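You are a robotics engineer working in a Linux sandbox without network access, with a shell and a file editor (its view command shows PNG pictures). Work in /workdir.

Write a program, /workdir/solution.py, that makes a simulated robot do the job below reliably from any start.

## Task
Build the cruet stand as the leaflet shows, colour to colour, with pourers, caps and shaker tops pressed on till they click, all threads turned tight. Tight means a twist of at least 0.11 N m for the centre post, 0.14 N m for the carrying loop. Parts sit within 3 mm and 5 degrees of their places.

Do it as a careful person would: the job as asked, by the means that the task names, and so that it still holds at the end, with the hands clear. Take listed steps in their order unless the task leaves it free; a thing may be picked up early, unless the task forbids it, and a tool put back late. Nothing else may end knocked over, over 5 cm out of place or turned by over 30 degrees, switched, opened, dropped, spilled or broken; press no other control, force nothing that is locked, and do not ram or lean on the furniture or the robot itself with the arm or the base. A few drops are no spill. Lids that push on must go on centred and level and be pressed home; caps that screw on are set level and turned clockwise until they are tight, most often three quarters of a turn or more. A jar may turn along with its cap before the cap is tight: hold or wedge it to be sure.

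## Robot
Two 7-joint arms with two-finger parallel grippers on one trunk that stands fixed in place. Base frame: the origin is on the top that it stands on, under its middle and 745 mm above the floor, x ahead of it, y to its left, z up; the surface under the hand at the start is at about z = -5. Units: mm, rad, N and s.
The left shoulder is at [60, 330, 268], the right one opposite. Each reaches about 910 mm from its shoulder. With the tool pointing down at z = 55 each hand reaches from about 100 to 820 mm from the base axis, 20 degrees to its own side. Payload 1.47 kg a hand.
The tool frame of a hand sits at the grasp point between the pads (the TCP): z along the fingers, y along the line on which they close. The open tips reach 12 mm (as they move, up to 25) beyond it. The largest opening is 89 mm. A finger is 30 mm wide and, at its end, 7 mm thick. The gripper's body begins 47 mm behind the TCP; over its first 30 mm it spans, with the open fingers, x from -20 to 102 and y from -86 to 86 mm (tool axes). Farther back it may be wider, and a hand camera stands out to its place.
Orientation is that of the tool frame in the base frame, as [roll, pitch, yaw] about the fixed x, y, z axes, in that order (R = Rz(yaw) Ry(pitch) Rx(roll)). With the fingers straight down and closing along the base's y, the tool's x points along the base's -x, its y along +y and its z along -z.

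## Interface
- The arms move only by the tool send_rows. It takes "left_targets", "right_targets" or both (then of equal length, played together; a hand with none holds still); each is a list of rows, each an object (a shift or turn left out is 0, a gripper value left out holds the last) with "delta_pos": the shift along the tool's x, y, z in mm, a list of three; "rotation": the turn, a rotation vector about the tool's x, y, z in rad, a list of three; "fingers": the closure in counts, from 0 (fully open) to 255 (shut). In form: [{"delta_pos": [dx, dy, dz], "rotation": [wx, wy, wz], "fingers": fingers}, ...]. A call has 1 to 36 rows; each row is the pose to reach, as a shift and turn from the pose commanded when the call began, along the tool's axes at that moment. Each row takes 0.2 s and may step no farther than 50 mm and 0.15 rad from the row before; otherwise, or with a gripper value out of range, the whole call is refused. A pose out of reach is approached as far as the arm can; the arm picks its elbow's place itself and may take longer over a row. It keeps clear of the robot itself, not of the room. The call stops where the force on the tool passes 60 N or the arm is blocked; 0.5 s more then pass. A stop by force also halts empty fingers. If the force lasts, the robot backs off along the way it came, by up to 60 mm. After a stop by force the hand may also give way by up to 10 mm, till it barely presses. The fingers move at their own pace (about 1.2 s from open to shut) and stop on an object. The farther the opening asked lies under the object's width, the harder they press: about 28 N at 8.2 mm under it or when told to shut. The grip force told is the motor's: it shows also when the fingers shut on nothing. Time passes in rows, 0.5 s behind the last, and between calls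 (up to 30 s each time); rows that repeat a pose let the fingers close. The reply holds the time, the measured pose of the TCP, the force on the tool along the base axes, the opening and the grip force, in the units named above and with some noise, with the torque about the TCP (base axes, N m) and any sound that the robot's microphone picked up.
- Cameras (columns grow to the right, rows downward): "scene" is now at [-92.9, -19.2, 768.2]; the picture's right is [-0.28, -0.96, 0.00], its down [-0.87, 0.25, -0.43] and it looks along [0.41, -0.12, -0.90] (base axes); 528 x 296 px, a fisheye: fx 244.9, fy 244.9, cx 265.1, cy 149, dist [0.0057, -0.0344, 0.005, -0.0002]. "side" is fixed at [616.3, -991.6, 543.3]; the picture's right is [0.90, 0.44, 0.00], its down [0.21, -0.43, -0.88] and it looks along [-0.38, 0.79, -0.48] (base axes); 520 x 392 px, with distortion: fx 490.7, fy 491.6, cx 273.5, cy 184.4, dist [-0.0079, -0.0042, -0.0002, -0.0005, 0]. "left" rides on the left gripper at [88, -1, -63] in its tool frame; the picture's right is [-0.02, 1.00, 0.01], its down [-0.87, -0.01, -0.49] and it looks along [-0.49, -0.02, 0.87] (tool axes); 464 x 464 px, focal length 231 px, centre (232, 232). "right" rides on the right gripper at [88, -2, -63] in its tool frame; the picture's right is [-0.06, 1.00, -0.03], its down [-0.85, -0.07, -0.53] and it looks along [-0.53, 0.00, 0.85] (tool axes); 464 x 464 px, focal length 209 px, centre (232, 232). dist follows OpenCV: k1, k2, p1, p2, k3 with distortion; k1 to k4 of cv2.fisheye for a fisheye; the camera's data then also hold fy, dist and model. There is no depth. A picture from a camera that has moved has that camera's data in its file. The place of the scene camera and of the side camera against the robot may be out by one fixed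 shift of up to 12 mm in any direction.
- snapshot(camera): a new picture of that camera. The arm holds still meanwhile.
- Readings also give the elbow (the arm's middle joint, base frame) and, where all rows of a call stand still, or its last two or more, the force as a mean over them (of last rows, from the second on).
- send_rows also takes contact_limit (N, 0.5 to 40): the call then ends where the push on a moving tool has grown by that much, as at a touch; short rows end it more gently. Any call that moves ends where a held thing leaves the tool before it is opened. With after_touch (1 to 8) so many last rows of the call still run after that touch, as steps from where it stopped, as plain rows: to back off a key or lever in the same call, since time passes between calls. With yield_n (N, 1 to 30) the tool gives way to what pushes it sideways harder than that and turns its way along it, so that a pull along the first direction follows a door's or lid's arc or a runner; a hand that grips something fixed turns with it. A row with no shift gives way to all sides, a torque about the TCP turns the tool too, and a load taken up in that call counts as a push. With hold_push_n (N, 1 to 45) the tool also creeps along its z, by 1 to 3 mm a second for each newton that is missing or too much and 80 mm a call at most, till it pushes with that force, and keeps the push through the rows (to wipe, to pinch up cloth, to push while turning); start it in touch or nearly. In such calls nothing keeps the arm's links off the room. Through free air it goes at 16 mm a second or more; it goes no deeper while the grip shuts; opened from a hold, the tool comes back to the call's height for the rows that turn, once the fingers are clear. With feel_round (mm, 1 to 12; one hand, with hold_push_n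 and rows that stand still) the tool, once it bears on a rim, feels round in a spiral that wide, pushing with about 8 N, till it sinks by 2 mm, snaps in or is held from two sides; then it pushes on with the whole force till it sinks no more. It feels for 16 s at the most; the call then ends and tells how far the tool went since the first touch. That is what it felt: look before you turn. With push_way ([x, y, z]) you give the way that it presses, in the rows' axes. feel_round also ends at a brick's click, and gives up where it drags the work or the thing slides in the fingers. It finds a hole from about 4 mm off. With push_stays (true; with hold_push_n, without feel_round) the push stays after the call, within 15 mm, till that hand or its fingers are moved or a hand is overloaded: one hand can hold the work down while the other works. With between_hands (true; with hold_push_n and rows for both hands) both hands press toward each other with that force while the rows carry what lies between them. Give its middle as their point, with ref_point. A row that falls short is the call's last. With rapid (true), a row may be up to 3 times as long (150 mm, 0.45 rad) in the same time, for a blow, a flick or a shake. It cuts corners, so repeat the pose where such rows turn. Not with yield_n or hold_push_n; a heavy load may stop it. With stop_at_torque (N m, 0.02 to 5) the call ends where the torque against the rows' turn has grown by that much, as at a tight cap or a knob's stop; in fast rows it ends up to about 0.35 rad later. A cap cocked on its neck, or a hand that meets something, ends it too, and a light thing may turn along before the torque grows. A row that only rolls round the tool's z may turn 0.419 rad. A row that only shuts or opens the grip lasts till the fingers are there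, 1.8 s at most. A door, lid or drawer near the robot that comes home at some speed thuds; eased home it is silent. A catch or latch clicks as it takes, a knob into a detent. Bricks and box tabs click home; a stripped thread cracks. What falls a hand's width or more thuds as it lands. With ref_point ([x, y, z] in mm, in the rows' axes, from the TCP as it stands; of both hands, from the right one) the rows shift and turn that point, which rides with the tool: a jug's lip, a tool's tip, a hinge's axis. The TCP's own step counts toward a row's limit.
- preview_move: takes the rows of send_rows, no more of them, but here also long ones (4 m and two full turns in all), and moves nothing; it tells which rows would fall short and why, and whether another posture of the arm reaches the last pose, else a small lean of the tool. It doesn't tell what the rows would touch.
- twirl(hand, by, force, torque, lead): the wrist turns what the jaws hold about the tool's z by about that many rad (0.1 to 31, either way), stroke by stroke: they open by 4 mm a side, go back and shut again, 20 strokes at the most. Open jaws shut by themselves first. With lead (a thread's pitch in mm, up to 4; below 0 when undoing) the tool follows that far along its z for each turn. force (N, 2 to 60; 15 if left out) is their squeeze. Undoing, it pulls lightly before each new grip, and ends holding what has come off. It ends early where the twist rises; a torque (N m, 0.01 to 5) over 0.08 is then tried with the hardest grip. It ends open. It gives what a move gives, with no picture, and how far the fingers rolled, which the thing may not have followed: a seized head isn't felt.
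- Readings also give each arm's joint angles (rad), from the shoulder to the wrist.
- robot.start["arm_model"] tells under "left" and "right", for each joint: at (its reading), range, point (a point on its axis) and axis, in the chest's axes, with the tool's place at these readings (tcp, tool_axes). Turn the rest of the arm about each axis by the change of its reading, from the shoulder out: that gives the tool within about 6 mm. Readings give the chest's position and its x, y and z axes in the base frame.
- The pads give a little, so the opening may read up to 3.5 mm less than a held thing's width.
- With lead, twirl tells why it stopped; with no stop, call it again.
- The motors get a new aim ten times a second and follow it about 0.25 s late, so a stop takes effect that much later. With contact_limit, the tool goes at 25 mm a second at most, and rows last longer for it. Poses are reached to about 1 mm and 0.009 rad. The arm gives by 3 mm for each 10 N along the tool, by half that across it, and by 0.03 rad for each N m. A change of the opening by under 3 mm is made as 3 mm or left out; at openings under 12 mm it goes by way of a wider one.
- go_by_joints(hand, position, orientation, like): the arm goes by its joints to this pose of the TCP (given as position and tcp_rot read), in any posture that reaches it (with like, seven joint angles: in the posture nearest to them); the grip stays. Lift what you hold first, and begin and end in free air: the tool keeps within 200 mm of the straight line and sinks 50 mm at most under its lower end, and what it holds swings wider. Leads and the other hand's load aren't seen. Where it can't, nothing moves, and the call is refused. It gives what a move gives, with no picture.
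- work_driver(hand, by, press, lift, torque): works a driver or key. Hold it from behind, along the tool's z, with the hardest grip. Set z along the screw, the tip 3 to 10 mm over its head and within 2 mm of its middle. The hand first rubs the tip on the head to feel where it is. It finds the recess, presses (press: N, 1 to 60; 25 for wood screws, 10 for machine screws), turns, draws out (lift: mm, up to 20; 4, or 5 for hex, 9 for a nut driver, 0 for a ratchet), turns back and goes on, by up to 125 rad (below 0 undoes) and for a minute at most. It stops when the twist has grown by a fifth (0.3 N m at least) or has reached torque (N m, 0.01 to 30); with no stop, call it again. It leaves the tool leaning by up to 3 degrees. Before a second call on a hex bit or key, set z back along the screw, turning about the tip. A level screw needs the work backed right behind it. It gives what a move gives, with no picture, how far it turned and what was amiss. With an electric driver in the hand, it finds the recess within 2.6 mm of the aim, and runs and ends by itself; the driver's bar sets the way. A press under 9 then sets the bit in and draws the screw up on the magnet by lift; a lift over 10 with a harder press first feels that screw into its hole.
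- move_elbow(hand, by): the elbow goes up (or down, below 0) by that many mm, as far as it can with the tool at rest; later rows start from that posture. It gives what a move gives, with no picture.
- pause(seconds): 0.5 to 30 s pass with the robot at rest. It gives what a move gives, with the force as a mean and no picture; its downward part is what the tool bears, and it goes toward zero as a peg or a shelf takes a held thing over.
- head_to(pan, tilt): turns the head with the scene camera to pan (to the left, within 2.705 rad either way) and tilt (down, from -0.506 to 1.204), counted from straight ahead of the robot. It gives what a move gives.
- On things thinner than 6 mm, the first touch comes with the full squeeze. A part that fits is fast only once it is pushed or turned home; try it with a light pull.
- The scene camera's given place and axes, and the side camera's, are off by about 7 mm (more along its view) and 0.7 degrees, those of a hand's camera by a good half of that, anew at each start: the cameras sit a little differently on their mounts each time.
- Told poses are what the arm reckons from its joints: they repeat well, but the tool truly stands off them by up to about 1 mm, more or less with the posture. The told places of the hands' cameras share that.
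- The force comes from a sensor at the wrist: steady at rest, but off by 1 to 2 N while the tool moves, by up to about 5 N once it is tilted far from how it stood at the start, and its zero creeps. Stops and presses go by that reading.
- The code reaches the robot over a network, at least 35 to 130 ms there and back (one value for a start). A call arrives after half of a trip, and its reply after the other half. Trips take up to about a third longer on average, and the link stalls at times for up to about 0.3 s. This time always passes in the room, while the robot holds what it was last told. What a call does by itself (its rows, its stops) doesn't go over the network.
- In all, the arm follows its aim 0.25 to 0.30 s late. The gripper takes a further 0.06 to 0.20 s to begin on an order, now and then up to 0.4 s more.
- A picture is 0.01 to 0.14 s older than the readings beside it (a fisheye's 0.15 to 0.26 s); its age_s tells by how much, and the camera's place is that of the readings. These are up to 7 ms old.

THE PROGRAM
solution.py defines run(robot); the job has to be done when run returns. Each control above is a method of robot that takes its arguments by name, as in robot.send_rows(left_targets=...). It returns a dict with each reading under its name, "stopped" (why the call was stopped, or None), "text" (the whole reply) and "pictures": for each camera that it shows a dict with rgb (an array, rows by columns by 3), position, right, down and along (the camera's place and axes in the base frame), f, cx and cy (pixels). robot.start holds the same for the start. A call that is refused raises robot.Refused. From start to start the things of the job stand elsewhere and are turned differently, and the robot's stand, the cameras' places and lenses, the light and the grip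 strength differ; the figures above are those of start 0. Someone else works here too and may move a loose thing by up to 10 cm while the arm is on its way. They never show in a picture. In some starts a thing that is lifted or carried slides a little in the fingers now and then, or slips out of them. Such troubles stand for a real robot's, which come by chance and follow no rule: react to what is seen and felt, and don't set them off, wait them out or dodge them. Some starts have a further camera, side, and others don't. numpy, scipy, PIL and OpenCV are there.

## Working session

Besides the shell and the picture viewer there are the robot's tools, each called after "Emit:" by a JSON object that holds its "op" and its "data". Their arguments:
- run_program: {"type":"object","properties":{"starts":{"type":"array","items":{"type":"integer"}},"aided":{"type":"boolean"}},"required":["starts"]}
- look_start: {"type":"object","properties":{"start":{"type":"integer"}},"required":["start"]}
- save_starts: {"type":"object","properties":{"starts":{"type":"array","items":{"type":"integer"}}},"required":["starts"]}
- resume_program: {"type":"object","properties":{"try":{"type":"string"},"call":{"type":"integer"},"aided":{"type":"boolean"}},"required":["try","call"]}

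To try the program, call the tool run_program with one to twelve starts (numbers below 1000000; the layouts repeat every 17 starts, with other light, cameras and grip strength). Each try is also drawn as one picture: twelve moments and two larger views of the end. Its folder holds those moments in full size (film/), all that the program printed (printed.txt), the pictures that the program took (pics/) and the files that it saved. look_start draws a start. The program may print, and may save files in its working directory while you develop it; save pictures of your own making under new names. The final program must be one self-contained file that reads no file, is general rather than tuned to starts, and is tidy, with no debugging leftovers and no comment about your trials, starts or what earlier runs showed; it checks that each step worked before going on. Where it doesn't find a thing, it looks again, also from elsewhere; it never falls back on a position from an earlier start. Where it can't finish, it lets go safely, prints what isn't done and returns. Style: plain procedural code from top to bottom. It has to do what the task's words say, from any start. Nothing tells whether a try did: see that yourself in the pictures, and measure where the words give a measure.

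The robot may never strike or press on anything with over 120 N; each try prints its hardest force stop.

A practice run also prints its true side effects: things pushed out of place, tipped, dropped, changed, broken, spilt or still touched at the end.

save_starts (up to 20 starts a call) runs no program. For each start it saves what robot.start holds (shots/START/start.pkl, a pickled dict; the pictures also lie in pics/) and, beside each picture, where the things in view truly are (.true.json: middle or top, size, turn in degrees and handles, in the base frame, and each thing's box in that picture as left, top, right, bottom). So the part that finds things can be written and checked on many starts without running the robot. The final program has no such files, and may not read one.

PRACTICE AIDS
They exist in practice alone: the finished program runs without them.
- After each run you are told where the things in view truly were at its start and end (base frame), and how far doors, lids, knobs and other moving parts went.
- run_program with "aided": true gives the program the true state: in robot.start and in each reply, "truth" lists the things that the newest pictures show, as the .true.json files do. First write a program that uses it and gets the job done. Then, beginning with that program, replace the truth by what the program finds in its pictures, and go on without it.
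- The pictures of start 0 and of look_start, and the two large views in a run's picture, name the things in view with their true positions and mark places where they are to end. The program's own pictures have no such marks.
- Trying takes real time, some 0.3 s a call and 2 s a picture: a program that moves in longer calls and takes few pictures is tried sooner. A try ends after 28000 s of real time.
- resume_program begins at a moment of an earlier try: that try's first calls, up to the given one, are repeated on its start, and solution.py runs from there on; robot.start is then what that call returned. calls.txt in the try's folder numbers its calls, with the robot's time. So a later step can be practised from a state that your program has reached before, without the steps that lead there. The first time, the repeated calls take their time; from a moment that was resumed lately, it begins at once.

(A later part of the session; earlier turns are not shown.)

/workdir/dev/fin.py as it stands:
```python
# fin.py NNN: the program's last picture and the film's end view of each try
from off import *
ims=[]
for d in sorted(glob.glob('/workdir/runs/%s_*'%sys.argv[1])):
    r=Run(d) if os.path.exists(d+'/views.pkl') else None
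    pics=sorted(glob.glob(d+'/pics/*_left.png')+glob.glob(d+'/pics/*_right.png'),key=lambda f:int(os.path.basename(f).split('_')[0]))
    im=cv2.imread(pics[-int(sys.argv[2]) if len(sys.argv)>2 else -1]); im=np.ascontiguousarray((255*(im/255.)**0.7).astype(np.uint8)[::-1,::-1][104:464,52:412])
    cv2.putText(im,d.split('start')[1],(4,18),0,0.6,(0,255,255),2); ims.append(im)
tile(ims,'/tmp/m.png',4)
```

```bash
cd /workdir/dev; ./ls2 $(cd ../runs; ls -d 038*)
```

```text
# 038_start117
941 red pourer 0: M0.5 <R,-45,1.6,4.0,10.0,10.9> S0.49
977 red pourer 1: M0.52 <L,-45,0.0,0.0,1.8,3.5> S0.49 H-1.0/0.45 H-0.5/0.45 *snap p-1 I0.57 [-0.53 -1.21 -0.27]
1132 blue cap 0: M0.67 <R,-45,1.2,0.6,6.9,8.1> S0.73
1170 blue cap 1: M0.72 <L,-45,0.0,0.6,2.0,3.4> S0.72 H-1.0/0.7 H0.0/0.72 p1 *snap I0.69 [-0.25 -0.45 -0.41]
1218 red cap 0: M0.07 A M0.83 <R,-35,0.0,1.5,3.8,4.2> S0.74 H-1.0/0.74 H0.0/0.66 p1 *snap I0.64 [0.46 0.72 -0.37]
1369 review: I0.62 [-0.1 0.56 -0.73] I0.64 [0.26 0.77 -0.34] I0.79 [0.03 -0.2 0.29] I0.74 [0.18 0.7 -0.06] I0.68 [0.76 -0.42 -1.03] I0.71 [0.53 -0.25 -1.9 ]
# 038_start122
322 loop 0: M0.62 <R,-60,0.0,1.1,2.2,3.1> S0.65 H-2.5/0.4 H-1.5/0.43 {stud 7.0} p6 TQ t.13 t.17 t.25 t.27 I0.49 [-0.18 -0.07 0.14]
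782 black pourer 0: M0.58 <R,-45,1.6,0.0,7.5,8.3> S0.56
816 black pourer 1: M0.53 <L,-45,0.0,0.2,2.0,3.6> S0.54 H-0.5/0.54 H0.0/0.58 *snap p-0 I0.55 [-1.28 -0.23 -0.75]
858 yellow pourer 0: M0.58 <L,-125,0.0,5.1,6.0,7.6> S0.71
890 yellow pourer 1: M0.46 <R,-45,0.0,0.0,2.3,3.6> S0.02
909 yellow pourer 2: M0.01 A M0.57 <R,-60,0.0,0.8,3.3,5.7> S0.57 H-1.5/0.34 H-0.5/0.56 *snap p-1 I0.58 [-0.1 0.37 -0.38]
1112 yellow cap 0: NOROUTE REFUSED M0.73 NOROUTE
1143 yellow cap 1: NOROUTE REFUSED M0.63 <L,-35,1.6,0.9,9.7,11.7> S0.7
1212 yellow cap 2: M0.72 <L,-35,0.0,1.1,2.7,4.7> S0.75 H-1.0/0.67 H0.5/0.67 p1 *snap I0.64 [0.35 -0.28 -0.54]
1269 blue cap 0: M0.72 <R,-45,1.6,0.6,7.3,8.3> S0.69
1306 blue cap 1: M0.68 <L,-45,0.0,0.6,2.6,4.2> S0.82 H1.5/0.69 H0.5/0.65 p1 *snap I0.7 [-0.05 -0.14 -1.03]
1360 red cap 0: M0.77 <R,-29,1.2,5.9,12.6,13.6> S0.74 REACH
1392 red cap 1: M0.59 <L,-45,0.0,0.6,2.3,4.2> S0.73 H-2.0/0.65 H-0.5/0.58 p1 *snap I0.67 [0.17 -0.72 -1.13]
1538 review: I0.64 [0.25 -0.85 -0.76] I0.56 [-0.42 0.09 -0.64] I0.77 [0.72 -0.41 -0.46] I0.58 [0.24 -0.32 -0.16] I0.71 [0.2 0.13 -0.23] I0.68 [0.23 0.28 -0.48]
# 038_start140
275 sleeve 0: M0.32 A M0.33 A M0.24 A M0.27 A M0.76 <R,0,0.0,0.0,0.4,2.0> S0.77 H0.0/0.72 H-0.5/0.64 p1 I0.67 [-0.49 -0.12 0.43]
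376 loop 0: M0.64 <R,-60,0.0,0.0,1.1,2.1> S0.63 H2.0/0.53 H0.5/0.48 {stud 7.5} p6 TQ t.09 t.1 t.29 t.35 I0.42 [-0.23 -0.67 -0.01]
643 green shaker 0: M0.57 <L,-20,0.0,0.0,2.8,6.4> S0.54 H-1.0/0.51 REFUSED H-2.0/0.48 p-2 I0.5 [0.02 -1.11 -2.29]
1230 red cap 0: REFUSED REFUSED NOROUTE NOROUTE NOROUTE M0.69 <L,-45,0.0,4.6,6.9,8.4> S0.77 H-0.5/0.54 H0.5/0.6 p18 p18 p18 p18 p1 *snap I0.66 [0.8 3.11 -0.53]
1396 review: I0.68 [0.08 -0.33 0.05] I0.6 [-0.05 0.17 -0.56] I0.73 [0.02 -0.17 0.54] I0.6 [1.19 0.42 -0.05] I0.61 [0.19 -0.21 -0.12] I0.64 [0.89 0.42 -0.01]
# 038_start141
325 loop 0: M0.61 <L,-60,0.0,0.0,4.4,6.1> S0.61 H0.0/0.51 H-0.5/0.66 {stud 7.2} p6 TQ t.12 t.13 t.27 t.3 I0.4 [0.19 0.44 0.01]
930 red pourer 0: NOROUTE M0.6 <L,-45,0.0,5.3,7.7,8.7> S0.59 H-0.5/0.5 H0.5/0.44 p1 *snap I0.56 [0.06 0.35 -0.46]
984 black cap 0: M0.76 <L,-100,0.0,5.1,6.0,7.1> S0.7
1014 black cap 1: M0.72 <L,-45,0.0,0.6,1.9,2.9> S0.74 H1.0/0.68 H0.0/0.69 *snap p-1 I0.69 [-1.04 -0.39 -0.93]
1315 review: I0.68 [0.33 0.01 -0.27] I0.64 [0.1 -0.18 -0.21] I0.72 [0.54 0.21 0.16] I0.69 [0.25 0.03 -0.56] I0.64 [0.65 -0.18 -0.23] I0.67 [0.51 0.02 -0.37]
# 038_start142
306 loop 0: M0.67 <R,-60,0.0,0.3,2.1,3.2> S0.64 H0.0/0.41 H-1.0/0.48 {stud 7.2} p6 TQ t.08 t.08 t.21 t.34 I0.39 [0.23 -0.16 0.38]
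760 black pourer 0: M0.55 <R,-45,0.0,0.0,1.3,2.5> S0.02
773 black pourer 1: M0.03 A M0.5 <R,-45,0.0,0.0,1.3,2.5> S0.52 H-1.0/0.44 H0.0/0.44 p2 *snap I0.48 [-0.3 -0.24 -0.11]
1090 red cap 0: M0.6 <R,-45,0.0,0.6,1.8,3.1> S0.68 H-0.5/0.55 H0.0/0.66 p18 p18 p18 *snap p0 I0.6 [0.26 0.43 -0.2 ]
1218 review: I0.71 [-0.58 4.82 0.4 ] I0.65 [1.37 -0.1 0.16] I0.76 [-0.18 -0.07 0.22] I0.57 [0.02 0.23 -0.3 ] I0.63 [-0.08 0.39 -0.02] I0.65 [-0.29 -0.14 0.08]
# 038_start143
105 post 0: M0.5 <L,0,0.0,0.0,0.3,0.5> S0.56 H-2.0/0.6 H-2.0/0.52 p3 TQ t0.0 t.08 t.12 t.1 t.11 t.12 t.44 I0.49 [-0.19 -0.08 -0.36]
795 black pourer 0: M0.37 <R,-35,0.0,3.3,4.4,5.5> S0.58 H6.5/0.56 H-1.5/0.49 p-1 *snap I0.49 [-0.09 -0.65 -0.65]
1026 yellow cap 0: M0.69 <L,-45,-1.2,0.2,6.7,8.4> S0.75
1071 yellow cap 1: M0.59 <L,-45,0.0,0.2,1.7,3.0> S0.77 H-2.0/0.61 H-1.5/0.77 p-0 *snap I0.54 [-0.61 -0.84 -0.12]
1119 blue cap 0: REFUSED M0.6 <R,-35,1.6,2.3,9.6,11.0> S0.67
1166 blue cap 1: M0.71 <L,-45,0.0,0.6,2.0,3.2> S0.76 H-1.5/0.71 H-1.0/0.69 p0 *snap I0.58 [-0.26 -0.44 -0.35]
1381 review: I0.63 [0.21 0.11 -0.09] I0.65 [0.2 0.1 -0.27] I0.71 [1.04 -0.05 -0.64] I0.65 [-0.11 0.35 0.31] <R,-20,0.0,0.0,0.3,0.6> S0.74 I0.62 [0.1 1.1 -0.6] I0.66 [0.52 1.22 -0.13]
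# 038_start144
569 green shaker 0: M0.59 <L,-20,0.0,0.0,1.5,7.7> S-0.05
584 green shaker 1: M0.05 A M0.52 <L,-20,0.0,0.0,0.3,0.5> S0.53
629 green shaker 2: M0.63 <L,-20,0.0,0.0,0.2,0.3> S0.51
659 green shaker 3: M0.62 <L,-20,0.0,0.0,0.2,0.3> S0.53
688 green shaker 4: M0.57 <R,-20,0.0,0.0,1.2,1.7> S0.49
726 green shaker 5: M0.54 <R,-45,0.0,1.0,2.3,9.5> S0.52 H0.0/0.5 H0.0/0.55 p-2 I0.44 [0.11 0.44 -1.46]
1100 black cap 0: M0.51 <R,-35,-1.6,1.1,8.3,9.8> S0.69
1143 black cap 1: M0.62 <R,-45,0.0,0.6,2.3,3.2> S0.72 H0.0/0.6 H-2.0/0.64 p-0 *snap I0.61 [0.35 -0.41 -0.28]
1191 yellow cap 0: M0.69 <R,-45,0.0,0.6,1.9,2.9> S0.78 H-1.0/0.54 *thud STOP(the held thing left the tool)
1215 yellow cap 1: A M0.58 <R,-60,0.0,1.5,8.6,10.0> S0.75 H-2.5/0.54 H-0.5/0.46 p0 *snap I0.57 [-0.19 0.58 -0.75]
1268 blue cap 0: M0.71 <R,-125,0.0,5.8,6.0,7.7> S0.64
1302 blue cap 1: M0.69 <R,-45,0.0,0.6,2.2,3.2> S0.73 H-1.0/0.65 H1.5/0.58 p-0 *snap I0.58 [-0.32 -0.18 -0.36]
1503 review: I0.59 [-0.01 0.02 -0.21] I0.61 [0.03 -0.22 -0.65] I0.76 [0.08 -0.03 0.39] I0.63 [0.15 -0.79 -0.46] I0.6 [-0.42 -0.61 -1.6 ] I0.65 [0.62 -0.39 -1.65]
# 038_start145
561 green shaker 0: M0.57 <R,-20,0.0,0.0,0.2,9.3> S0.46 H-1.5/0.52 REFUSED REFUSED REFUSED H0.0/0.51 p-2 I0.5 [-0. -0.33 -1.92]
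795 black pourer 0: M0.01 A A A A M0.01 A M-0.01 A M0.03 A M0.53 <R,-113,0.0,4.6,5.1,6.9> S0.54
896 black pourer 1: M0.56 <R,-45,0.0,0.0,1.7,2.8> S0.59 H-1.5/0.54 H-1.0/0.54 *snap p-1 I0.53 [1.49 -0.94 -0.23]
984 blue pourer 0: M0.49 <L,75,0.0,3.0,4.5,6.7> S0.55 H-0.5/0.53 H0.0/0.48 p13 p13 p13 p13 p13 p13 p13 p13 p12 p12 p13 p10 *snap p-1 I0.69 [1. 1.25 -0.84]
1123 black cap 0: M0.71 <R,-60,0.0,1.5,3.9,5.3> S0.6 H2.0/0.48 H0.5/0.51 p19 p19 p19 p19 p19 p19 p19 p19 p19 p19 p19 p19 p19 p19 p19 I0.54 [-0.69 1.26 -0.42]
1241 black cap 1: M0.69 <R,-45,0.0,1.3,2.6,3.7> S0.68 H0.0/0.64 H-0.5/0.73 *snap p-0 I0.57 [0.72 -0.19 0.28]
1286 yellow cap 0: M0.69 <L,-113,-0.4,5.4,11.4,13.2> S0.7
1333 yellow cap 1: M0.63 <R,-45,0.0,1.1,2.6,3.8> S0.76 H-1.0/0.49 H-1.5/0.71 p17 p17 *snap p0 I0.64 [-0.5 6.21 -0.03]
1557 green top 0: M0.68 <R,-20,0.0,1.8,2.0,8.3> S0.6 H-1.0/0.72 REFUSED REFUSED H-1.0/0.63 p1 *snap I0.69 [-0.69 -0.26 -0.37]
1628 review: I0.64 [0.03 -0.19 0.22] I0.62 [-0.43 -0.38 0.05] I0.75 [-0.29 0.62 0.6 ] I0.65 [1.92 -0.24 0.21] I0.75 [-1.39 -0.99 0.01] I0.75 [-0.53 -1.44 -0.58]
# 038_start146
106 post 0: M0.48 <R,0,0.0,0.0,0.3,0.6> S0.41 H-1.5/0.41 H-1.5/0.49 p3 TQ t.06 t.12 t.09 t.13 t.53 I0.37 [-0.34 0.05 -0.28]
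285 sleeve 0: M0.22 A M0.76 <R,0,0.0,0.0,0.4,2.0> S0.64 H0.0/0.65 H0.0/0.58 p1 I0.54 [-0.58 0.28 0.43]
337 loop 0: M0.4 <R,-68,0.0,4.0,6.8,7.9> S0.36 {grip failed 37.7 14.53}
378 loop 1: M0.55 <R,-60,0.0,2.0,5.5,6.5> S0.45 H-3.0/0.44 H-1.0/0.51 {stud 5.9} p6 p4 TQ t.11 t.11 t.28 t.31 I0.4 [-0.81 -1.39 -1.33]
695 black cruet 0: M0.16 A M0.48 <R,-20,0.0,0.0,0.2,0.8> S0.43 H0.5/0.61 H1.0/0.61 p1 I0.48 [0.98 0.32 1.61]
752 yellow cruet 0: M0.64 <R,-100,0.0,8.8,9.7,11.2> S0.53
786 yellow cruet 1: M0.55 <R,-30,0.0,0.3,2.0,3.3> S0.54 H3.5/0.62 H-2.0/0.47 p-1 I0.43 [-1.14 -0.05 -0.13]
840 blue cruet 0: M0.25 A M0.48 <R,-20,0.0,0.0,0.4,1.7> S0.48 H0.5/0.68 H1.0/0.58 p1 I0.45 [0.38 -0.36 0.61]
896 red cruet 0: M0.27 A M0.53 M0.06 M0.57 <L,60,0.0,2.1,2.9,4.8> S0.61
990 red cruet 1: M0.46 M0.06 M0.03
1045 red cruet 2: M0.49 M0.57 <L,-100,0.0,5.1,5.4,6.3> S0.69
1107 red cruet 3: M0.59 M0.05
1148 red cruet 4: M0.51 M0.04
1190 red cruet 5: M0.49 M0.1
1231 red cruet 0: M0.56 M0.06
1275 red cruet 1: M0.5 M0.04
1317 red cruet 2: M0.5 M0.05
1359 red cruet 3: M0.49 M0.05
1401 red cruet 4: M0.54 M0.11
1445 red cruet 5: M0.51 M0.05
1486 black pourer 0: M0.15 A M0.56 <L,-20,0.0,0.0,0.9,1.7> S0.62 H-3.0/0.57 H-1.0/0.65 p1 *snap I0.4 [0.46 -0.67 -1.63]
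1585 blue pourer 0: M0.03 A M0.48 M0.61 <R,-125,0.0,7.5,7.7,9.5> S0.66
1667 blue pourer 1: M0.55 <R,-60,1.6,6.1,14.9,17.6> S0.4
1697 blue pourer 2: M0.55 <R,-35,0.0,0.5,1.9,3.4> S0.51 H6.0/0.52 H-2.5/0.71 p-1 *snap I0.53 [0.83 -0.87 -0.41]
1744 black cap 0: M0.02 A M0.63 <R,90,0.0,4.1,6.3,8.6> S0.38 H-1.5/0.69 H1.5/0.56 *snap p-1 I0.57 [-0.51 -0.3 -1.59]
1953 green top 0: M0.12 A M0.64 <R,-20,0.0,1.8,2.3,3.9> S0.45 H0.0/0.58 H0.5/0.48 p2 *snap I0.56 [0.74 0.5 -0.64]
2021 review: I0.54 [-0.5 -0.17 -1.29] I0.66 [1.11 -0.49 -1.02] I0.69 [1.92 -2.1 -1.57] I0.54 [1.68 -1.02 -1.34] I0.53 [1.43 -0.23 -2.06]
2065 red cruet 0: M0.48
2072 red cruet 1: M0.48
2105 red cruet 2: M0.48
2138 red cruet 3: M0.48
2171 red cruet 4: M0.48
2204 red cruet 5: M0.47
2237 red cruet 0: M0.49
2270 red cruet 1: M0.48
2303 red cruet 2: M0.49
2336 red cruet 3: M0.48
2369 red cruet 4: M0.49
2402 red cruet 5: M0.49
# 038_start147
1043 red pourer 0: M0.51 <L,-45,0.0,0.0,1.9,3.3> S0.46 H-0.5/0.4 H-1.0/0.45 p9 p9 p9 p10 p9 p0 PRESS *snap I0.54 [-0.77 1.36 -0.89]
1138 black cap 0: M0.71 <L,148,0.0,0.0,0.2,9.4> S0.73
1203 black cap 1: M0.75 <R,-35,0.0,1.1,2.7,3.9> S0.82 H1.0/0.64 H-1.0/0.74 p1 *snap I0.57 [-0.78 -0.26 -0.85]
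1254 yellow cap 0: M0.71 <R,75,-1.6,3.3,7.9,8.9> S0.65
1287 yellow cap 1: M0.55 <L,-45,0.0,0.6,2.1,3.7> S0.76 H-4.0/0.61 H-1.0/0.66 p1 *snap I0.69 [0.55 -0.82 -0.2 ]
1343 blue cap 0: M0.67 <R,-35,0.0,0.9,5.3,6.1> S0.71 H0.0/0.62 H-1.0/0.69 p17 p17 p1 *snap I0.59 [-3.36 3.21 -0.45]
1453 orange top 0: M0.64 <R,-20,0.0,1.8,2.0,2.9> S0.55 H0.0/0.63 H0.0/0.5 p8 p8 p8 p7 p8 p8 p8 p8 p1 *snap I0.72 [-0.02 -0.92 0.32]
1575 review: I0.69 [1.18 -0.54 -0.19] I0.67 [1.99 -0.12 -0.33] I0.62 [0.31 -0.8 0.25] I0.56 [-0.02 0.16 -0.22] I0.55 [-0.65 0.5 -0.83] I0.66 [-1.3 2.42 -0.56]
# 038_start148
338 loop 0: M0.6 <R,-76,0.0,5.5,7.0,8.5> S0.56 H0.0/0.45 H1.0/0.36 {stud 7.5} p6 TQ t.14 t.14 t.26 t.3 I0.45 [-0.5 0.16 -0.77]
569 orange shaker 0: M0.53 <R,-20,0.0,0.0,0.3,1.9> S0.02
578 orange shaker 1: M0.05 A M0.57 <R,-20,0.0,0.0,0.4,1.8> S0.45 H-1.5/0.56 H-1.0/0.42 p-1 I0.57 [0.93 -0.6 -2.31]
761 blue cruet 0: M0.54 <R,75,0.0,4.0,5.5,7.1> S0.55
796 blue cruet 1: M0.53 <L,-20,0.0,0.0,0.8,1.6> S0.53 H2.0/0.62 H1.5/0.48 p1 I0.52 [-1.8 -0.52 0.14]
878 black pourer 0: M0.54 <R,-45,1.6,0.0,6.8,7.7> S0.57
915 black pourer 1: M0.54 <R,-45,0.0,0.2,1.8,2.8> S0.49 H-2.0/0.43 H-1.0/0.44 p-0 *snap I0.49 [3.08 3.69 -0.85]
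956 yellow pourer 0: M0.43 <R,75,0.0,2.6,4.3,6.0> S0.4 H-0.5/0.44 H-1.0/0.59 p9 p12 p9 p9 p12 p12 p10 p12 p10 *snap p-1 I0.63 [0.75 -0.18 -1.29]
1040 blue pourer 0: M0.56 <L,-45,-1.6,0.0,5.4,6.2> S0.45
1070 blue pourer 1: M0.59 <R,-45,0.0,0.0,1.5,2.6> S0.55 H-3.0/0.46 H-0.5/0.48 p-0 *snap I0.54 [0.69 0.25 -1.09]
1155 black cap 0: REFUSED M0.67 <L,60,0.0,2.8,3.3,4.7> S0.81 H0.0/0.65 H4.5/0.58 p17 p0 *snap I0.55 [-2.52 -1.93 -0.83]
1484 review: I0.68 [0.57 -0.1 -0.89] I0.58 [0.72 0.14 -0.62] I0.76 [0.29 0.54 0.03] I0.6 [-0.19 -0.27 -0.34] I0.6 [0.43 0.2 -1.04] I0.64 [0.17 -0.16 -0.88]
# 038_start149
323 loop 0: M0.6 <L,-68,0.0,3.7,5.8,7.0> S0.61 H0.5/-0.01 STOP(the held thing left the tool)
372 loop 1: M0.6 <L,100,0.0,4.6,4.9,5.5> S0.57
404 loop 2: M0.62 <R,-60,0.0,0.6,2.3,4.0> S0.52 H-0.5/0.6 H0.5/0.42 {stud 8.4} p6 TQ t.09 t.11 t.16 t.19 t.22 t.26 I0.5 [-0.24 -0.01 0.04]
924 yellow pourer 0: M0.54 <L,-45,0.0,0.0,2.1,3.1> S0.0
936 yellow pourer 1: M0.03 A M0.59 <L,-45,0.0,0.0,1.8,2.7> S0.53 H4.0/0.42 H1.5/0.49 *snap p2 I0.62 [-0.86 -1.23 -0.57]
992 blue pourer 0: M0.57 <L,-125,0.0,5.1,6.2,8.1> S0.66 STOP(the held thing left the tool)
1018 blue pourer 1: A M0.61 <L,-45,0.0,0.0,1.0,1.8> S0.57 H0.0/0.55 H0.0/0.47 *snap p-0 I0.54 [-1.04 -0.51 -0.78]
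1256 red cap 0: M0.71 <L,-45,1.6,0.6,6.6,7.5> S0.82
1291 red cap 1: M0.67 <R,-45,0.0,0.6,1.9,3.4> S0.67 H0.5/0.45 H0.5/0.72 p1 *snap I0.69 [0.04 1.01 -0.98]
1345 orange top 0: M0.72 <L,-15,0.0,1.4,1.8,11.3> S0.6 H0.0/0.67 REFUSED H0.0/0.65 p2 *snap I0.71 [-0.65 0.29 1.42]
1417 green top 0: M0.71 <L,-20,0.0,1.8,2.0,9.7> S0.56 H0.0/0.73 REFUSED REFUSED STOP(the held thing left the tool)
1444 green top 1: A M0.61 <L,-20,0.0,0.6,0.8,8.4> S0.58 H-4.0/0.61 REFUSED REFUSED STOP(the held thing left the tool)
1481 green top 2: STOP(the held thing left the tool) A M0.57 <L,-20,0.0,0.6,1.0,8.8> S0.41 H-0.5/0.26 REFUSED REFUSED REFUSED REFUSED
1553 green top 3: M0.64 <R,-20,0.0,0.5,0.7,4.4> S0.65 H1.5/0.83 H1.5/0.66 p11 p11 p11 p11 p11 p11 p11 p11 p11 p11 p11 p11 p11 p11 p11 I0.55 [-1.28 0. -0.8 ]
1666 green top 4: M0.66 <R,-20,0.0,0.5,0.8,4.6> S0.6 H1.0/0.77 H1.0/0.63 p10 p11 p11 p11 p11 p10 p10 p10 p11 p11 p11 p11 p10 p11 p11 I0.54 [-0.93 0.14 -0.75]
1780 green top 5: M0.66 <R,-20,0.0,0.5,1.0,5.0> S0.67 H1.0/0.82 H1.0/0.67 p10 p10 p10 p10 p11 p10 p10 p11 p10 p11 p10 p11 p10 p10 p10 I0.57 [1.37 1.56 -1.78]
1896 green top 0: M0.7 <R,-20,0.0,0.5,0.7,4.9> S0.61 H1.5/0.78 H1.5/0.63 p11 p11 p11 p11 p11 p11 p11 p11 p11 p11 p11 p11 p11 p11 p11 I0.54 [1.13 2.07 -1.23]
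2010 green top 1: M0.66 <R,-122,0.0,0.4,1.7,3.2> S0.74
2051 green top 2: M0.27 A M0.63 <R,-20,0.0,0.6,0.9,5.3> S0.61 H0.5/0.73 H1.0/0.62 p10 p9 p9 p9 p9 p9 p9 p10 p9 p9 p9 p9 p9 p9 p9 I0.54 [0.4 1.47 -1.33]
2175 green top 3: M0.67 <R,-122,0.0,0.4,2.1,3.5> S0.72 STOP(the held thing left the tool)
2211 green top 4: A M0.69 <R,-122,0.0,0.4,1.8,3.7> S0.73 STOP(the held thing left the tool)
2257 green top 5: A M0.69 <R,-122,0.0,0.4,1.8,3.3> S0.77
2306 review: I0.73 [0.2 0.4 -0.26] I0.68 [-3.1 0.17 -0.5 ] I0.67 [0.61 -0.04 0.71] I0.51 [-1.45 0.18 -1.28] I0.68 [-0.02 0.57 -0.49] I0.71 [0.1 -0.18 -0.37]
```

```bash
cd /workdir/runs; for d in 038*; do echo "$d: $(cat $d/printed.txt | tail -n 3)"; done; cd ../dev; python fin.py 038 5
```

```text
038_start117: The cruet stand is built.
038_start122: The cruet stand is built.
038_start140: The cruet stand is built.
038_start141: The cruet stand is built.
038_start142: The cruet stand is built.
038_start143: The cruet stand is built.
038_start144: The cruet stand is built.
038_start145: The cruet stand is built.
038_start146: Not done: red cruet, red pourer, red cap
038_start147: The cruet stand is built.
038_start148: The cruet stand is built.
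038_start149: The cruet stand is built.
```

```bash
cd /workdir/dev; cat p1_head.py p8_job.py p9_run.py
```

```text
"""Builds the cruet stand in the leaflet's order.

The hand cameras find the parts and are calibrated on the wells of the base. Each part is measured
from close by, taken with a grip that also suits its place, set there by touch, and then checked.
Lengths are in mm, angles in rad and forces in N; places are in the robot's base frame.
"""
from functools import lru_cache

import cv2
import numpy as np
from scipy.sparse.csgraph import dijkstra
from scipy.spatial.transform import Rotation as Rot

HANDS = ('left', 'right')
UP = np.array([0.0, 0.0, 1.0])

# All that is known in this run: the robot, its last readings, the parts and what stands around.
W = {}


def unit(v):
    v = np.asarray(v, float)
    return v / (np.linalg.norm(v, axis=-1, keepdims=True) + 1e-12)


def turn(axis, angle):
    return Rot.from_rotvec(unit(axis) * angle).as_matrix()


def heading(angle):
    return np.array([np.cos(angle), np.sin(angle), 0.0])


def bearing(v):
    return np.arctan2(v[1], v[0])


def wrap(angle):
    return (angle + np.pi) % (2 * np.pi) - np.pi


def tool_axes(yaw, tilt=0.0):
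    """Fingers down and the camera on the side of yaw; a tilt over 0 raises the camera's side."""
    return turn(UP, yaw) @ turn([0, 1, 0], -tilt) @ np.diag([1.0, -1.0, -1.0])


# ---------------------------------------------------------------- the stand

# For each kind: the height of its seat over the wells' rims; and, over that seat, the height to which it is
# carried, the one at which it meets a rim if it is off centre, and the most at which it rests once it is in.
SEATS = dict(post=(-4.6, 30, 12, 8), plate=(30.2, 124, 108, 9), sleeve=(41.2, 114, 97, 9), loop=(130.3, 26, 8.5, 7.5),
             cruet=(-4.6, 115, 38, 2.5), shaker=(-4.6, 115, 38, 2.5), pourer=(87.4, 28, 14, 7), cap=(107.4, 34, 19, 14), top=(66.5, 45, 7, 5.5))


def carrier_of(name):
    """The bottle on which a small part belongs."""
    return colour_of(name) + (' shaker' if kind_of(name) == 'top' else ' cruet')


def seat_of(name):
    kind, (p, R) = kind_of(name), W['base']
    height = p[2] + SEATS[kind][0]
    if kind in SMALL and carrier_of(name) in W['mounted']:
        bottle = W['parts'][carrier_of(name)]
        p = bottle['p'] + KINDS[kind_of(carrier_of(name))]['height'] * bottle['R'][:, 2]
    elif kind in BOTTLES + SMALL:
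        p = p + R @ WELLS[colour_of(name)]
    return np.r_[p[:2], height]


def refit(name, p, R, views, reach, twist=0.0):
    """Finds an upright thing again near a pose, at the same height: (merit, p, R)."""
    kind = kind_of(name)
    axes = [turn(UP, yaw) @ R for yaw in np.arange(-twist, twist + 0.01, 0.04)]
    _, p, R = best_poses(name, grid(p + KINDS[kind]['middle'] * R[:, 2], reach, reach, 1.5).reshape(-1, 3), axes, views, 1)[0]
    p, R, _ = fit(KINDS[kind]['shape'], p, R, views, [3, 3, 0.3, 1e-4, 1e-4, 0.1], 0.1 if name == 'base' else 1.0)
    return merit(name, p, R, views), p, R


def move_stand(before, after):
    """Lets the base and all that it bears follow one of its parts from one pose to another."""
    R = after[1] @ before[1].T
    shift = after[0] - R @ before[0]
    W['base'] = (R @ W['base'][0] + shift, R @ W['base'][1])
    for name in W['mounted']:
        W['parts'][name] = dict(p=R @ W['parts'][name]['p'] + shift, R=R @ W['parts'][name]['R'])


def plate_turn(R):
    """By how much the rings of a plate with these axes are turned off the wells."""
    return wrap(6 * (bearing(R[:, 0]) - bearing(W['base'][1][:, 0]))) / 6


def find_stand(views):
    """Corrects the stand's pose, and the plate's turn on it."""
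    views = without(views, [b for name in W['mounted'] if name != 'plate' for b in part_blocks(name)])
    laden = any(kind_of(name) in BOTTLES for name in W['mounted'])
    if views and not laden:
        score, p, R = refit('base', *W['base'], views, 9, 0.4)
        if score < 0.4:
            _, rough_p, rough_R = find_base(views)
            score, p, R = max((score, p, R), refit('base', np.r_[rough_p[:2], p[2]], rough_R, views, 9, 0.2), key=lambda f: f[0])
        log('base', score, p - W['base'][0], np.degrees(bearing(R[:, 0])))  # DEV
        if score > 0.25:
            move_stand(W['base'], (np.r_[p[:2], W['base'][0][2]], R))
    if 'plate' in W['mounted']:
        plate = W['parts']['plate']
        score, p, R = refit('plate', plate['p'], plate['R'], views, 6, 0.12 if laden else 0.52)
        if score < 0.3:
            score, p, R = max((score, p, R), refit('plate', plate['p'], plate['R'], views, 24, 0.4), key=lambda f: f[0])
        log('plate', score, p - W['base'][0], np.degrees(bearing(R[:, 0])))  # DEV
        if score > 0.25 and not laden:
            W['parts']['plate'] = dict(p=p, R=R)
        elif score > 0.25:
            # Bottles turn the plate toward the wells. Little of it shows between them, so beyond that only a plain shift counts.
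            before = plate_turn(plate['R'])
            plate['R'] = turn(UP, np.clip(plate_turn(R), *sorted((0, before))) - before) @ plate['R']
            if max(np.hypot(*(p - plate['p'] + (R - plate['R']) @ at)[:2]) for at in WELLS.values()) > 2.5:
                move_stand((plate['p'], plate['R']), (np.r_[p[:2], plate['p'][2]], R))


def stack_of(name):
    """The mounted parts of a part's colour, from the bottle up."""
    return [other for other in W['mounted'] if colour_of(other) == colour_of(name) and kind_of(other) in BOTTLES + SMALL]


def leaning(bottle, height, lean):
    """The point at a height over the wells' rims on the axis of a bottle that leans in its ring."""
    pivot = np.r_[seat_of(bottle)[:2], W['base'][0][2] + 22]
    return pivot + (height - 22) * lean[:, 2] + 14 * np.hypot(*lean[:2, 2]) * UP


def lean_of(bottle, views):
    """The turn by which a bottle, with what it bears, leans in its ring; None unless the views plainly show one."""
    names = stack_of(bottle)
    leans = [np.eye(3)] + [turn(heading(way), tilt) for tilt in (0.12, 0.18, 0.24, 0.3, 0.36) for way in np.arange(0, 6.28, 0.065 / tilt)]
    shifts, scores = grid([0, 0, 0], 3, 3, 1.5).reshape(-1, 3), []
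    for lean in leans:
        middles = [leaning(bottle, SEATS[kind_of(name)][0] + KINDS[kind_of(name)]['middle'], lean) for name in names]
        scores.append(np.mean([match(kind_of(name), middle + shifts, lean, views) for name, middle in zip(names, middles)], 0).max())
    log('lean', bottle, scores[0], max(scores[1:]), leans[1 + np.argmax(scores[1:])][:, 2])  # DEV
    return leans[np.argmax(scores)] if max(scores) > max(scores[0] + 0.05, 0.24) else None


def set_upright(hand, bottle, lean):
    """Takes a leaning bottle by its topmost part and turns it back."""
    upright = {name: W['parts'][name] for name in stack_of(bottle)}
    W['parts'].update({name: dict(p=leaning(bottle, SEATS[kind_of(name)][0], lean), R=lean) for name in upright})
    head = stack_of(bottle)[-1]
    goal = leaning(bottle, SEATS[kind_of(head)][0] + 1.5, np.eye(3))
    plan = plan_grip(head, hand, upright_goals(goal), 10)
    if np.isfinite(plan['cost']) and grasp(head, plan):
        hand = plan['hand']
        feel_to(hand, *tool_for(hand, goal, lean.T @ held_pose(hand)[1]), 6, 3.0)
        let_go(hand)
    W['parts'].update(upright)


def look_at_stand(hand, name):
    """Two views of a part's seat. They correct the stand's pose, and a bottle that leans there is set upright."""
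    kind, stack = kind_of(name), stack_of(name)
    for tries_left in (2, 1, 0):
        target = np.r_[seat_of(name)[:2], W['base'][0][2] + min(SEATS[kind][0] + KINDS[kind]['middle'], 90)]
        in_line = [other for other in W['mounted'] if np.linalg.norm((seat_of(other) - target)[:2]) < 10]
        views = look_round(hand, target, 170 if kind in SMALL else 200, 2, in_line)
        find_stand(views)
        lean = lean_of(stack[0], views) if stack and tries_left else None
        if lean is None:
            return views
        set_upright(hand, stack[0], lean)


def inspect(hand, name, least=0.25):
    """Tells whether a mounted part sits in its place. One that doesn't, at a second look either, no longer counts as mounted."""
    kind = kind_of(name)
    for eye in (hand, other_hand(hand)):
        views = look_at_stand(eye, name)
        _, p, R = refit(name, seat_of(name), turn(UP, bearing(W['parts'][name]['R'][:, 0])), views, 4.5, 1.6 * (name == 'loop'))
        p, R, _ = fit(KINDS[kind]['shape'], p, R, views, [3, 3, 3, 0.004, 0.004, 0.2])
        score, off = outline_merit(kind, p, R, views), p - seat_of(name)
        log('INSPECT', name, score, off, np.degrees(np.arccos(R[2, 2])), [v['n'] for v in views])  # DEV
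        if score > least and np.hypot(*off[:2]) < 6.5 and abs(off[2]) < (7 if name in TWISTS else 3.6):
            W['parts'].update({other: dict(p=np.r_[p[:2], W['parts'][other]['p'][2]], R=np.eye(3)) for other in stack_of(name)})
            W['parts'][name] = dict(p=p, R=R)
            return True
    W['mounted'].remove(name)
    W['done'] = [other for other in W['done'] if other != name]
    return False


# ---------------------------------------------------------------- setting, pressing and turning

# Where a part is tried in turn, in steps from its seat along the pads and across them.
POKES = [(0, 0), (-1, 0), (1, 0), (0, 1), (0, -1), (-2, 0), (2, 0), (-1, -1), (1, 1), (-1, 1), (1, -1),
         (0, 2), (0, -2), (-3, 0), (3, 0)]


def ring_offset(name):
    """How far the plate's ring stands off the well of a bottle."""
    plate, seat = W['parts']['plate'], seat_of(name)
    return min(((plate['p'] + plate['R'] @ at - seat) * [1, 1, 0] for at in WELLS.values()), key=np.linalg.norm)


def set_in(hand, p, R):
    """Lowers the held part onto its seat; where it meets a rim, it tries again a little to the side."""
    name = W['held'][hand]['name']
    _, rise, entry, rest = SEATS[kind_of(name)]
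    at, axes = tool_for(hand, p, R)
    across = unit(axes[:, 1] * [1, 1, 0])
    lead_in, pokes = (ring_offset(name), POKES[:5] + POKES[:1]) if kind_of(name) in BOTTLES else (np.zeros(3), POKES)
    # Pads that lie across a pourer land on the bottle's neck before it is in.
    rest += 2 * (kind_of(name) == 'pourer' and axes[2, 2] > -0.55)
    if name == 'loop':
        # It sinks onto its stud by so little that the stud's top is felt first, beside the hole.
        beside = at - 7 * unit(axes[:, 2] * [1, 1, 0] + 0.01 * np.cross(across, UP))
        slide(hand, beside + (entry + 8) * UP, axes, step=12)
        rest, pokes = min(feel_to(hand, beside - 6 * UP, axes, 4, 3.0) - 6.55, entry + 5), POKES[:5] + POKES
        log('NOTE stud', round(rest + 0.55, 1))  # DEV
        slide(hand, beside + (max(rest, entry) + 6) * UP, axes, step=12)
    heights = []
    for x, y in pokes:
        aim = at + 2.2 * (x * np.cross(across, UP) + y * across)
        slide(hand, np.r_[(aim + lead_in)[:2], W['aim'][hand][0][2]], axes)
        if np.linalg.norm(lead_in) > 1 and feel_to(hand, aim + lead_in + 22 * UP, axes, 4, 4.0) < 2:
            feel_to(hand, aim + 12 * UP, axes, 4, 3.0)
        height = feel_to(hand, aim - 6 * UP, axes, 4, 3.0) - 6
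        log('poke', x, y, height, lead_in)  # DEV
        if not holds(hand) or -5 < height < rest:
            return holds(hand)
        if not -5 < height < entry + 10:
            break
        heights.append(height)
        if len(heights) == 5 and name == 'loop':
            rest = max(rest, np.median(heights) - 1.2)
        # A bottle that rests equally high wherever it is tried has slid in the fingers.
        if len(heights) == 5 and kind_of(name) in BOTTLES and np.median(heights) - min(heights) < 0.8:
            rest = 9
        slide(hand, np.r_[W['aim'][hand][0][:2], at[2] + max(height, entry) + 5], axes, step=12)
    slide(hand, np.r_[W['aim'][hand][0][:2], at[2] + max(height + 5, rise)], axes, step=12)
    return False


def reach_for(hands, name, at, R, cost, width):
    """Brings an empty hand to 35 mm before the best of some tool poses at a part. Gives the hand and that pose."""
    p = np.stack([at - 35 * R[:, :, 2], at], 1)
    cost = cost + gap_cost(*path_gaps(p, R, width, obstacles([name])))
    cost[path_gaps(p, R, width, part_blocks(name))[1] < 3] = np.inf
    for hand in hands:
        q, total = reach_cost(hand, p, R, cost, 48, joints(hand))
        for k in np.argsort(total)[:min(3, np.isfinite(total).sum())]:
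            set_opening(hand, width)
            if park(other_hand(hand)) and travel(hand, q[k]):
                return hand, at[k], R[k]
    return None, None, None


def align_plate():
    """While the plate's rings stand off the wells, the finger tips go into a ring, over to its well, and spread there."""
    hand = nearer_hand(W['base'][0])
    for _ in range(3):
        plate = W['parts']['plate']
        angle, rings = plate_turn(plate['R']), np.array([plate['R'] @ at for at in WELLS.values()] * 2)
        if abs(angle) < 0.035:
            return
        R = np.array([tool_axes(bearing(ring), tilt) for ring, tilt in zip(rings, np.repeat([-0.25, -0.4], 6))])
        tips = np.r_[plate['p'][:2], seat_of('plate')[2] - 5] + rings
        hand, at, R = reach_for((hand, other_hand(hand)), 'plate', tips - tip_reach(0) * R[:, :, 2], R, np.repeat([0, 2], 6), 0)
        if not hand:
            return
        if feel_to(hand, at, R, 4) < 2:
            # Under the loop the plate is stiff, and the arm gives a little.
            feel_to(hand, at + (60 * angle + 2 * np.sign(angle) * ('loop' in W['mounted'])) * R[:, 1], R, 8, 2.0)
            set_opening(hand, 24)
        draw_off(hand, 0, 35)
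        look_at_stand(hand, 'plate')


# For each small part: the height at which the finger tips press it, and their opening as they come down.
PRESSES = dict(pourer=(20, 13), cap=(23, 0), top=(13, 0))


def push_home(hand, most, lowest):
    """Pushes down, harder and harder and giving way to the side, till a click is heard or the tool gets too low; then eases off."""
    idle = force(hand)
    for _ in range(24):
        push = force(hand) - idle
        if W['clicked'] or push[2] > most or tool_pose(hand)[0][2] < lowest:
            break
        if slide(hand, W['aim'][hand][0] + np.clip(0.25 * push, -1.5, 1.5) * [1, 1, 0] - 2 * UP, step=4)['stopped']:
            break
    slide(hand, tool_pose(hand)[0], step=6)


def press_on(hand, name):
    """Presses a part home. Where the grip can't give enough force, the finger tips press on its middle."""
    if hand in W['held']:
        push_home(hand, 46, (tool_pose(hand)[0] + seat_of(name) - held_pose(hand)[0])[2] - 2.5)
        let_go(hand)
    if W['clicked']:
        return True
    height, width = PRESSES[kind_of(name)]
    tilts = np.repeat([0, -0.12, -0.25], 24)
    R = np.array([tool_axes(k * np.pi / 12, tilt) for k, tilt in enumerate(tilts)])
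    at = seat_of(name) + height * UP - tip_reach(width) * R[:, :, 2] - 10 * (tilts < 0)[:, None] * R[:, :, 0]
    hand, at, R = reach_for((hand, other_hand(hand)), name, at, R, -12 * tilts, width)
    if not hand:
        return False
    if 0.5 < feel_to(hand, at - 5 * UP, R, 4, 3.0) < 20:
        log('press touch', tool_pose(hand)[0] - at)  # DEV
        set_opening(hand, 0)
        push_home(hand, 50, at[2] - 5)
    set_opening(hand, 1.7 * width)
    slide(hand, W['aim'][hand][0] + 55 * UP, R, step=15)
    return W['clicked']


# For each thread: the twist that counts as tight (N m).
TWISTS = dict(post=0.11, loop=0.14)


def twist(hand, angle, step, push, **options):
    """Turns the tool clockwise about the upright, pushing down so that the base doesn't turn along. True if the torque stopped it."""
    down, count = -W['aim'][hand][1][2], max(int(np.ceil(angle / step)), 1)
    rows = [dict(rotation=(down * angle * (k + 1) / count).tolist()) for k in range(count)]
    reply = W['robot'].send_rows(**{hand + '_targets': rows}, hold_push_n=push, push_way=down.tolist(), **options)
    return 'torque' in (take_reply(hand, reply, None)['stopped'] or '')


def run_down(hand, name, width):
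    """Spins a thread down from above, with a new grip after each half turn, till it binds."""
    q, (p, R) = joints(hand), tool_pose(hand)
    clockwise = np.sign(forward(hand, q)[3][0, 6] @ -UP)
    for _ in range(dict(post=11, loop=18)[name]):
        set_opening(hand, width)
        roll = (clockwise * q[6] + bearing(R[:, 0]) - bearing(tool_pose(hand)[1][:, 0]) + 2.8) % np.pi - 2.8
        axes = tool_axes(bearing(R[:, 0]) + clockwise * q[6] - roll)
        if not swing_to(hand, inverse(hand, p, axes, np.r_[q[:6], clockwise * roll], 5)[0][0]):
            break
        set_opening(hand, 0)
        if opening(hand) < 2:
            break
        gripped_at = tool_pose(hand)[0]
        if twist(hand, min(2.6 - roll, np.pi), 0.16, 6, stop_at_torque=0.06):
            return True
        # A hand that is off the thread's axis is drawn toward that axis as it turns.
        p = p + np.clip((tool_pose(hand)[0] - gripped_at) / 2, -1.5, 1.5) * [1, 1, 0]
    return False


def tighten(hand, name, ahead):
    """Grips a part whose axis lies ahead of the TCP, and turns it on in small steps till it is well tight or the pads slip."""
    def felt():
        return W['reply'][hand + '_wrist_torque'][2] - ahead / 1000 * np.cross(tool_pose(hand)[1][:, 2], force(hand))[2]

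    twists = [felt()]
    set_opening(hand, 0)
    for k in range(14 if opening(hand) > 2 else 0):
        twist(hand, 0.05, 0.025, 12 + k, ref_point=[0, 0, ahead])
        twists.append(felt())
        log('twist', twists[-1] - twists[0])  # DEV
        if np.mean(twists[-2:]) - twists[0] > TWISTS[name] + 0.08:
            return True
    return sum(felt_twist - twists[0] > TWISTS[name] + 0.04 for felt_twist in twists) > 3


def screw_on(hand, name):
    """Screws the post or the loop down and tight. The post is too thin above to take the last twist, so that is given low down."""
    width, height = dict(post=(30, 108), loop=(53, 47))[name]
    part = W['parts'][name]
    if name == 'post' and hand in W['held'] and tool_pose(hand)[1][2, 2] < -0.999:
        del W['held'][hand]
    else:
        if hand in W['held']:
            let_go(hand)
            W['parts'][name] = part
        yaws = bearing(part['R'][:, 1]) + np.arange(0, 6.28, KINDS[name].get('period', np.pi / 4))
        R = np.array([tool_axes(yaw) for yaw in yaws])
        hand, at, R = reach_for((hand, other_hand(hand)), name, np.tile(part['p'] + height * UP, (len(R), 1)), R, 0 * yaws, width)
        if not hand:
            return False
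        if feel_to(hand, at, R, 5) > 4:
            draw_off(hand, width, 70)
            return False
    tight = run_down(hand, name, width)
    set_opening(hand, width)
    tight = tight and (name == 'post' or tighten(hand, name, 0))
    draw_off(hand, width, 70)
    if tight and name == 'post':
        R = np.array([tool_axes(k * np.pi / 12, tilt) for tilt in (-0.62, -0.7) for k in range(24)])
        hand, at, R = reach_for((hand, other_hand(hand)), name, seat_of(name) + 22 * UP - 16 * R[:, :, 2], R, np.zeros(48), 32)
        if not hand:
            return False
        tight = feel_to(hand, at, R, 5) < 4 and tighten(hand, name, 16)
        draw_off(hand, 32, 40)
    return tight
# ---------------------------------------------------------------- the job

def move_aside(hand, name, most):
    """Moves a part to a free spot. False if there is no grip for that which costs less than most."""
    for rest, count in ((0, 1), (1, 1), (0, 8), (1, 8))[:2 if np.isfinite(most) else 4]:
        for spare in spare_goals(name, rest, count, most):
            plan = plan_grip(name, hand, spare, 30, True)
            if plan['cost'] < most:
                if take(name, plan):
                    put_down(plan['hand'], spare)
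                return True
    return False


def pick(name):
    """Measures a part and takes it; gives the hand. If it lies awkwardly, it is only moved, or else a part that hems it in."""
    known = name in W['parts'] and 'lost' not in W['parts'][name]
    hand = known and plan_to_seat(name, nearer_hand(middle_of(name)))['hand']
    if not (hand and measure(hand, name)):
        if not find_again(name):
            return None
        hand = nearer_hand(middle_of(name))
    plan = plan_to_seat(name, hand)
    if plan['cost'] > 10 and move_aside(hand, name, plan['cost'] - 4):
        return None
    if np.isfinite(plan['cost']):
        return plan['hand'] if take(name, plan) else None
    loose = sorted((np.linalg.norm(middle_of(other) - middle_of(name)), other) for other in W['parts'] if other not in W['mounted'])
    for distance, other in loose[1:4]:
        if distance < 160 and measure(hand, other) and move_aside(hand, other, np.inf):
            break
    return None


def place(hand, name):
    """Sets the held part on its seat and keeps hold of it. If it sits badly in the hand or doesn't go there, it is laid down."""
    if not check_grip(hand):
        put_down(hand, [])
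        return False
    goal = bring(hand, seat_goals(name), SEATS[kind_of(name)][1])
    if goal and check_grip(hand) and set_in(hand, *goal):
        p, R = held_pose(hand)
        W['parts'][name] = dict(p=np.r_[seat_of(name)[:2], p[2]], R=R)
        W['mounted'].append(name)
        W['tried'].clear()
        return True
    if goal:
        slide(hand, W['aim'][hand][0] + 35 * UP, step=15)
    put_down(hand, sum(spare_goals(name, count=3), []) if holds(hand) else [], 60)
    if goal and stack_of(name):
        inspect(hand, stack_of(name)[-1])
    elif goal:
        look_at_stand(hand, name)
    return False


def mount(name):
    """One try at a part: sets it in its place unless it is there, fastens it, and looks at the outcome."""
    kind, hand = kind_of(name), nearer_hand(W['base'][0])
    W['clicked'] = False
    if name not in W['mounted']:
        if 'plate' in W['mounted'] and W['mounted'][-1] in ('sleeve', 'loop'):
            align_plate()
        hand = pick(name)
        if not (hand and place(hand, name)):
            return
    fast = True
    if name in TWISTS:
        fast = screw_on(hand, name)
    elif kind in SMALL:
        fast = press_on(hand, name)
    elif hand in W['held']:
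        let_go(hand)
    # A bare neck or spout looks a little like the part that goes on it, so without a click that has to show plainly.
    if inspect(hand, name, 0.37 if kind in SMALL and not fast else 0.25) and fast:
        W['done'].append(name)


def needed_for(name):
    """The parts that have to be done before a part can go on."""
    if kind_of(name) == 'cap':
        return [colour_of(name) + ' pourer']
    return [carrier_of(name)] if kind_of(name) in SMALL else PARTS[:min(PARTS.index(name), 4)]


def build():
    """Mounts all that is missing, step by step. A part that fails is tried again after the others of its step."""
    for kinds in (('post',), ('plate',), ('sleeve',), ('loop',), BOTTLES, ('pourer',), ('cap',), ('top',)):
        for name in 2 * [name for name in PARTS if kind_of(name) in kinds]:
            for _ in range(6):
                if name not in W['done'] and all(other in W['done'] for other in needed_for(name)):
                    log('==', name, _)  # DEV
                    mount(name)
                if name not in W['parts']:
                    break


def run(robot):
    begin(robot)
    try:
        if survey():
            build()
            log('== review')  # DEV
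            for stack in (stack_of(colour) for colour in COLOURS):
                if stack:
                    inspect(nearer_hand(seat_of(stack[-1])), stack[-1])
            build()
    except robot.Refused as refusal:
        print('The robot refused a move:', refusal)
    for hand in list(W['held']):
        put_down(hand, [])
    for hand in HANDS:
        park(hand)
    undone = [name for name in PARTS if name not in W['done']]
    print('Not done: ' + ', '.join(undone) if undone else 'The cruet stand is built.')
```

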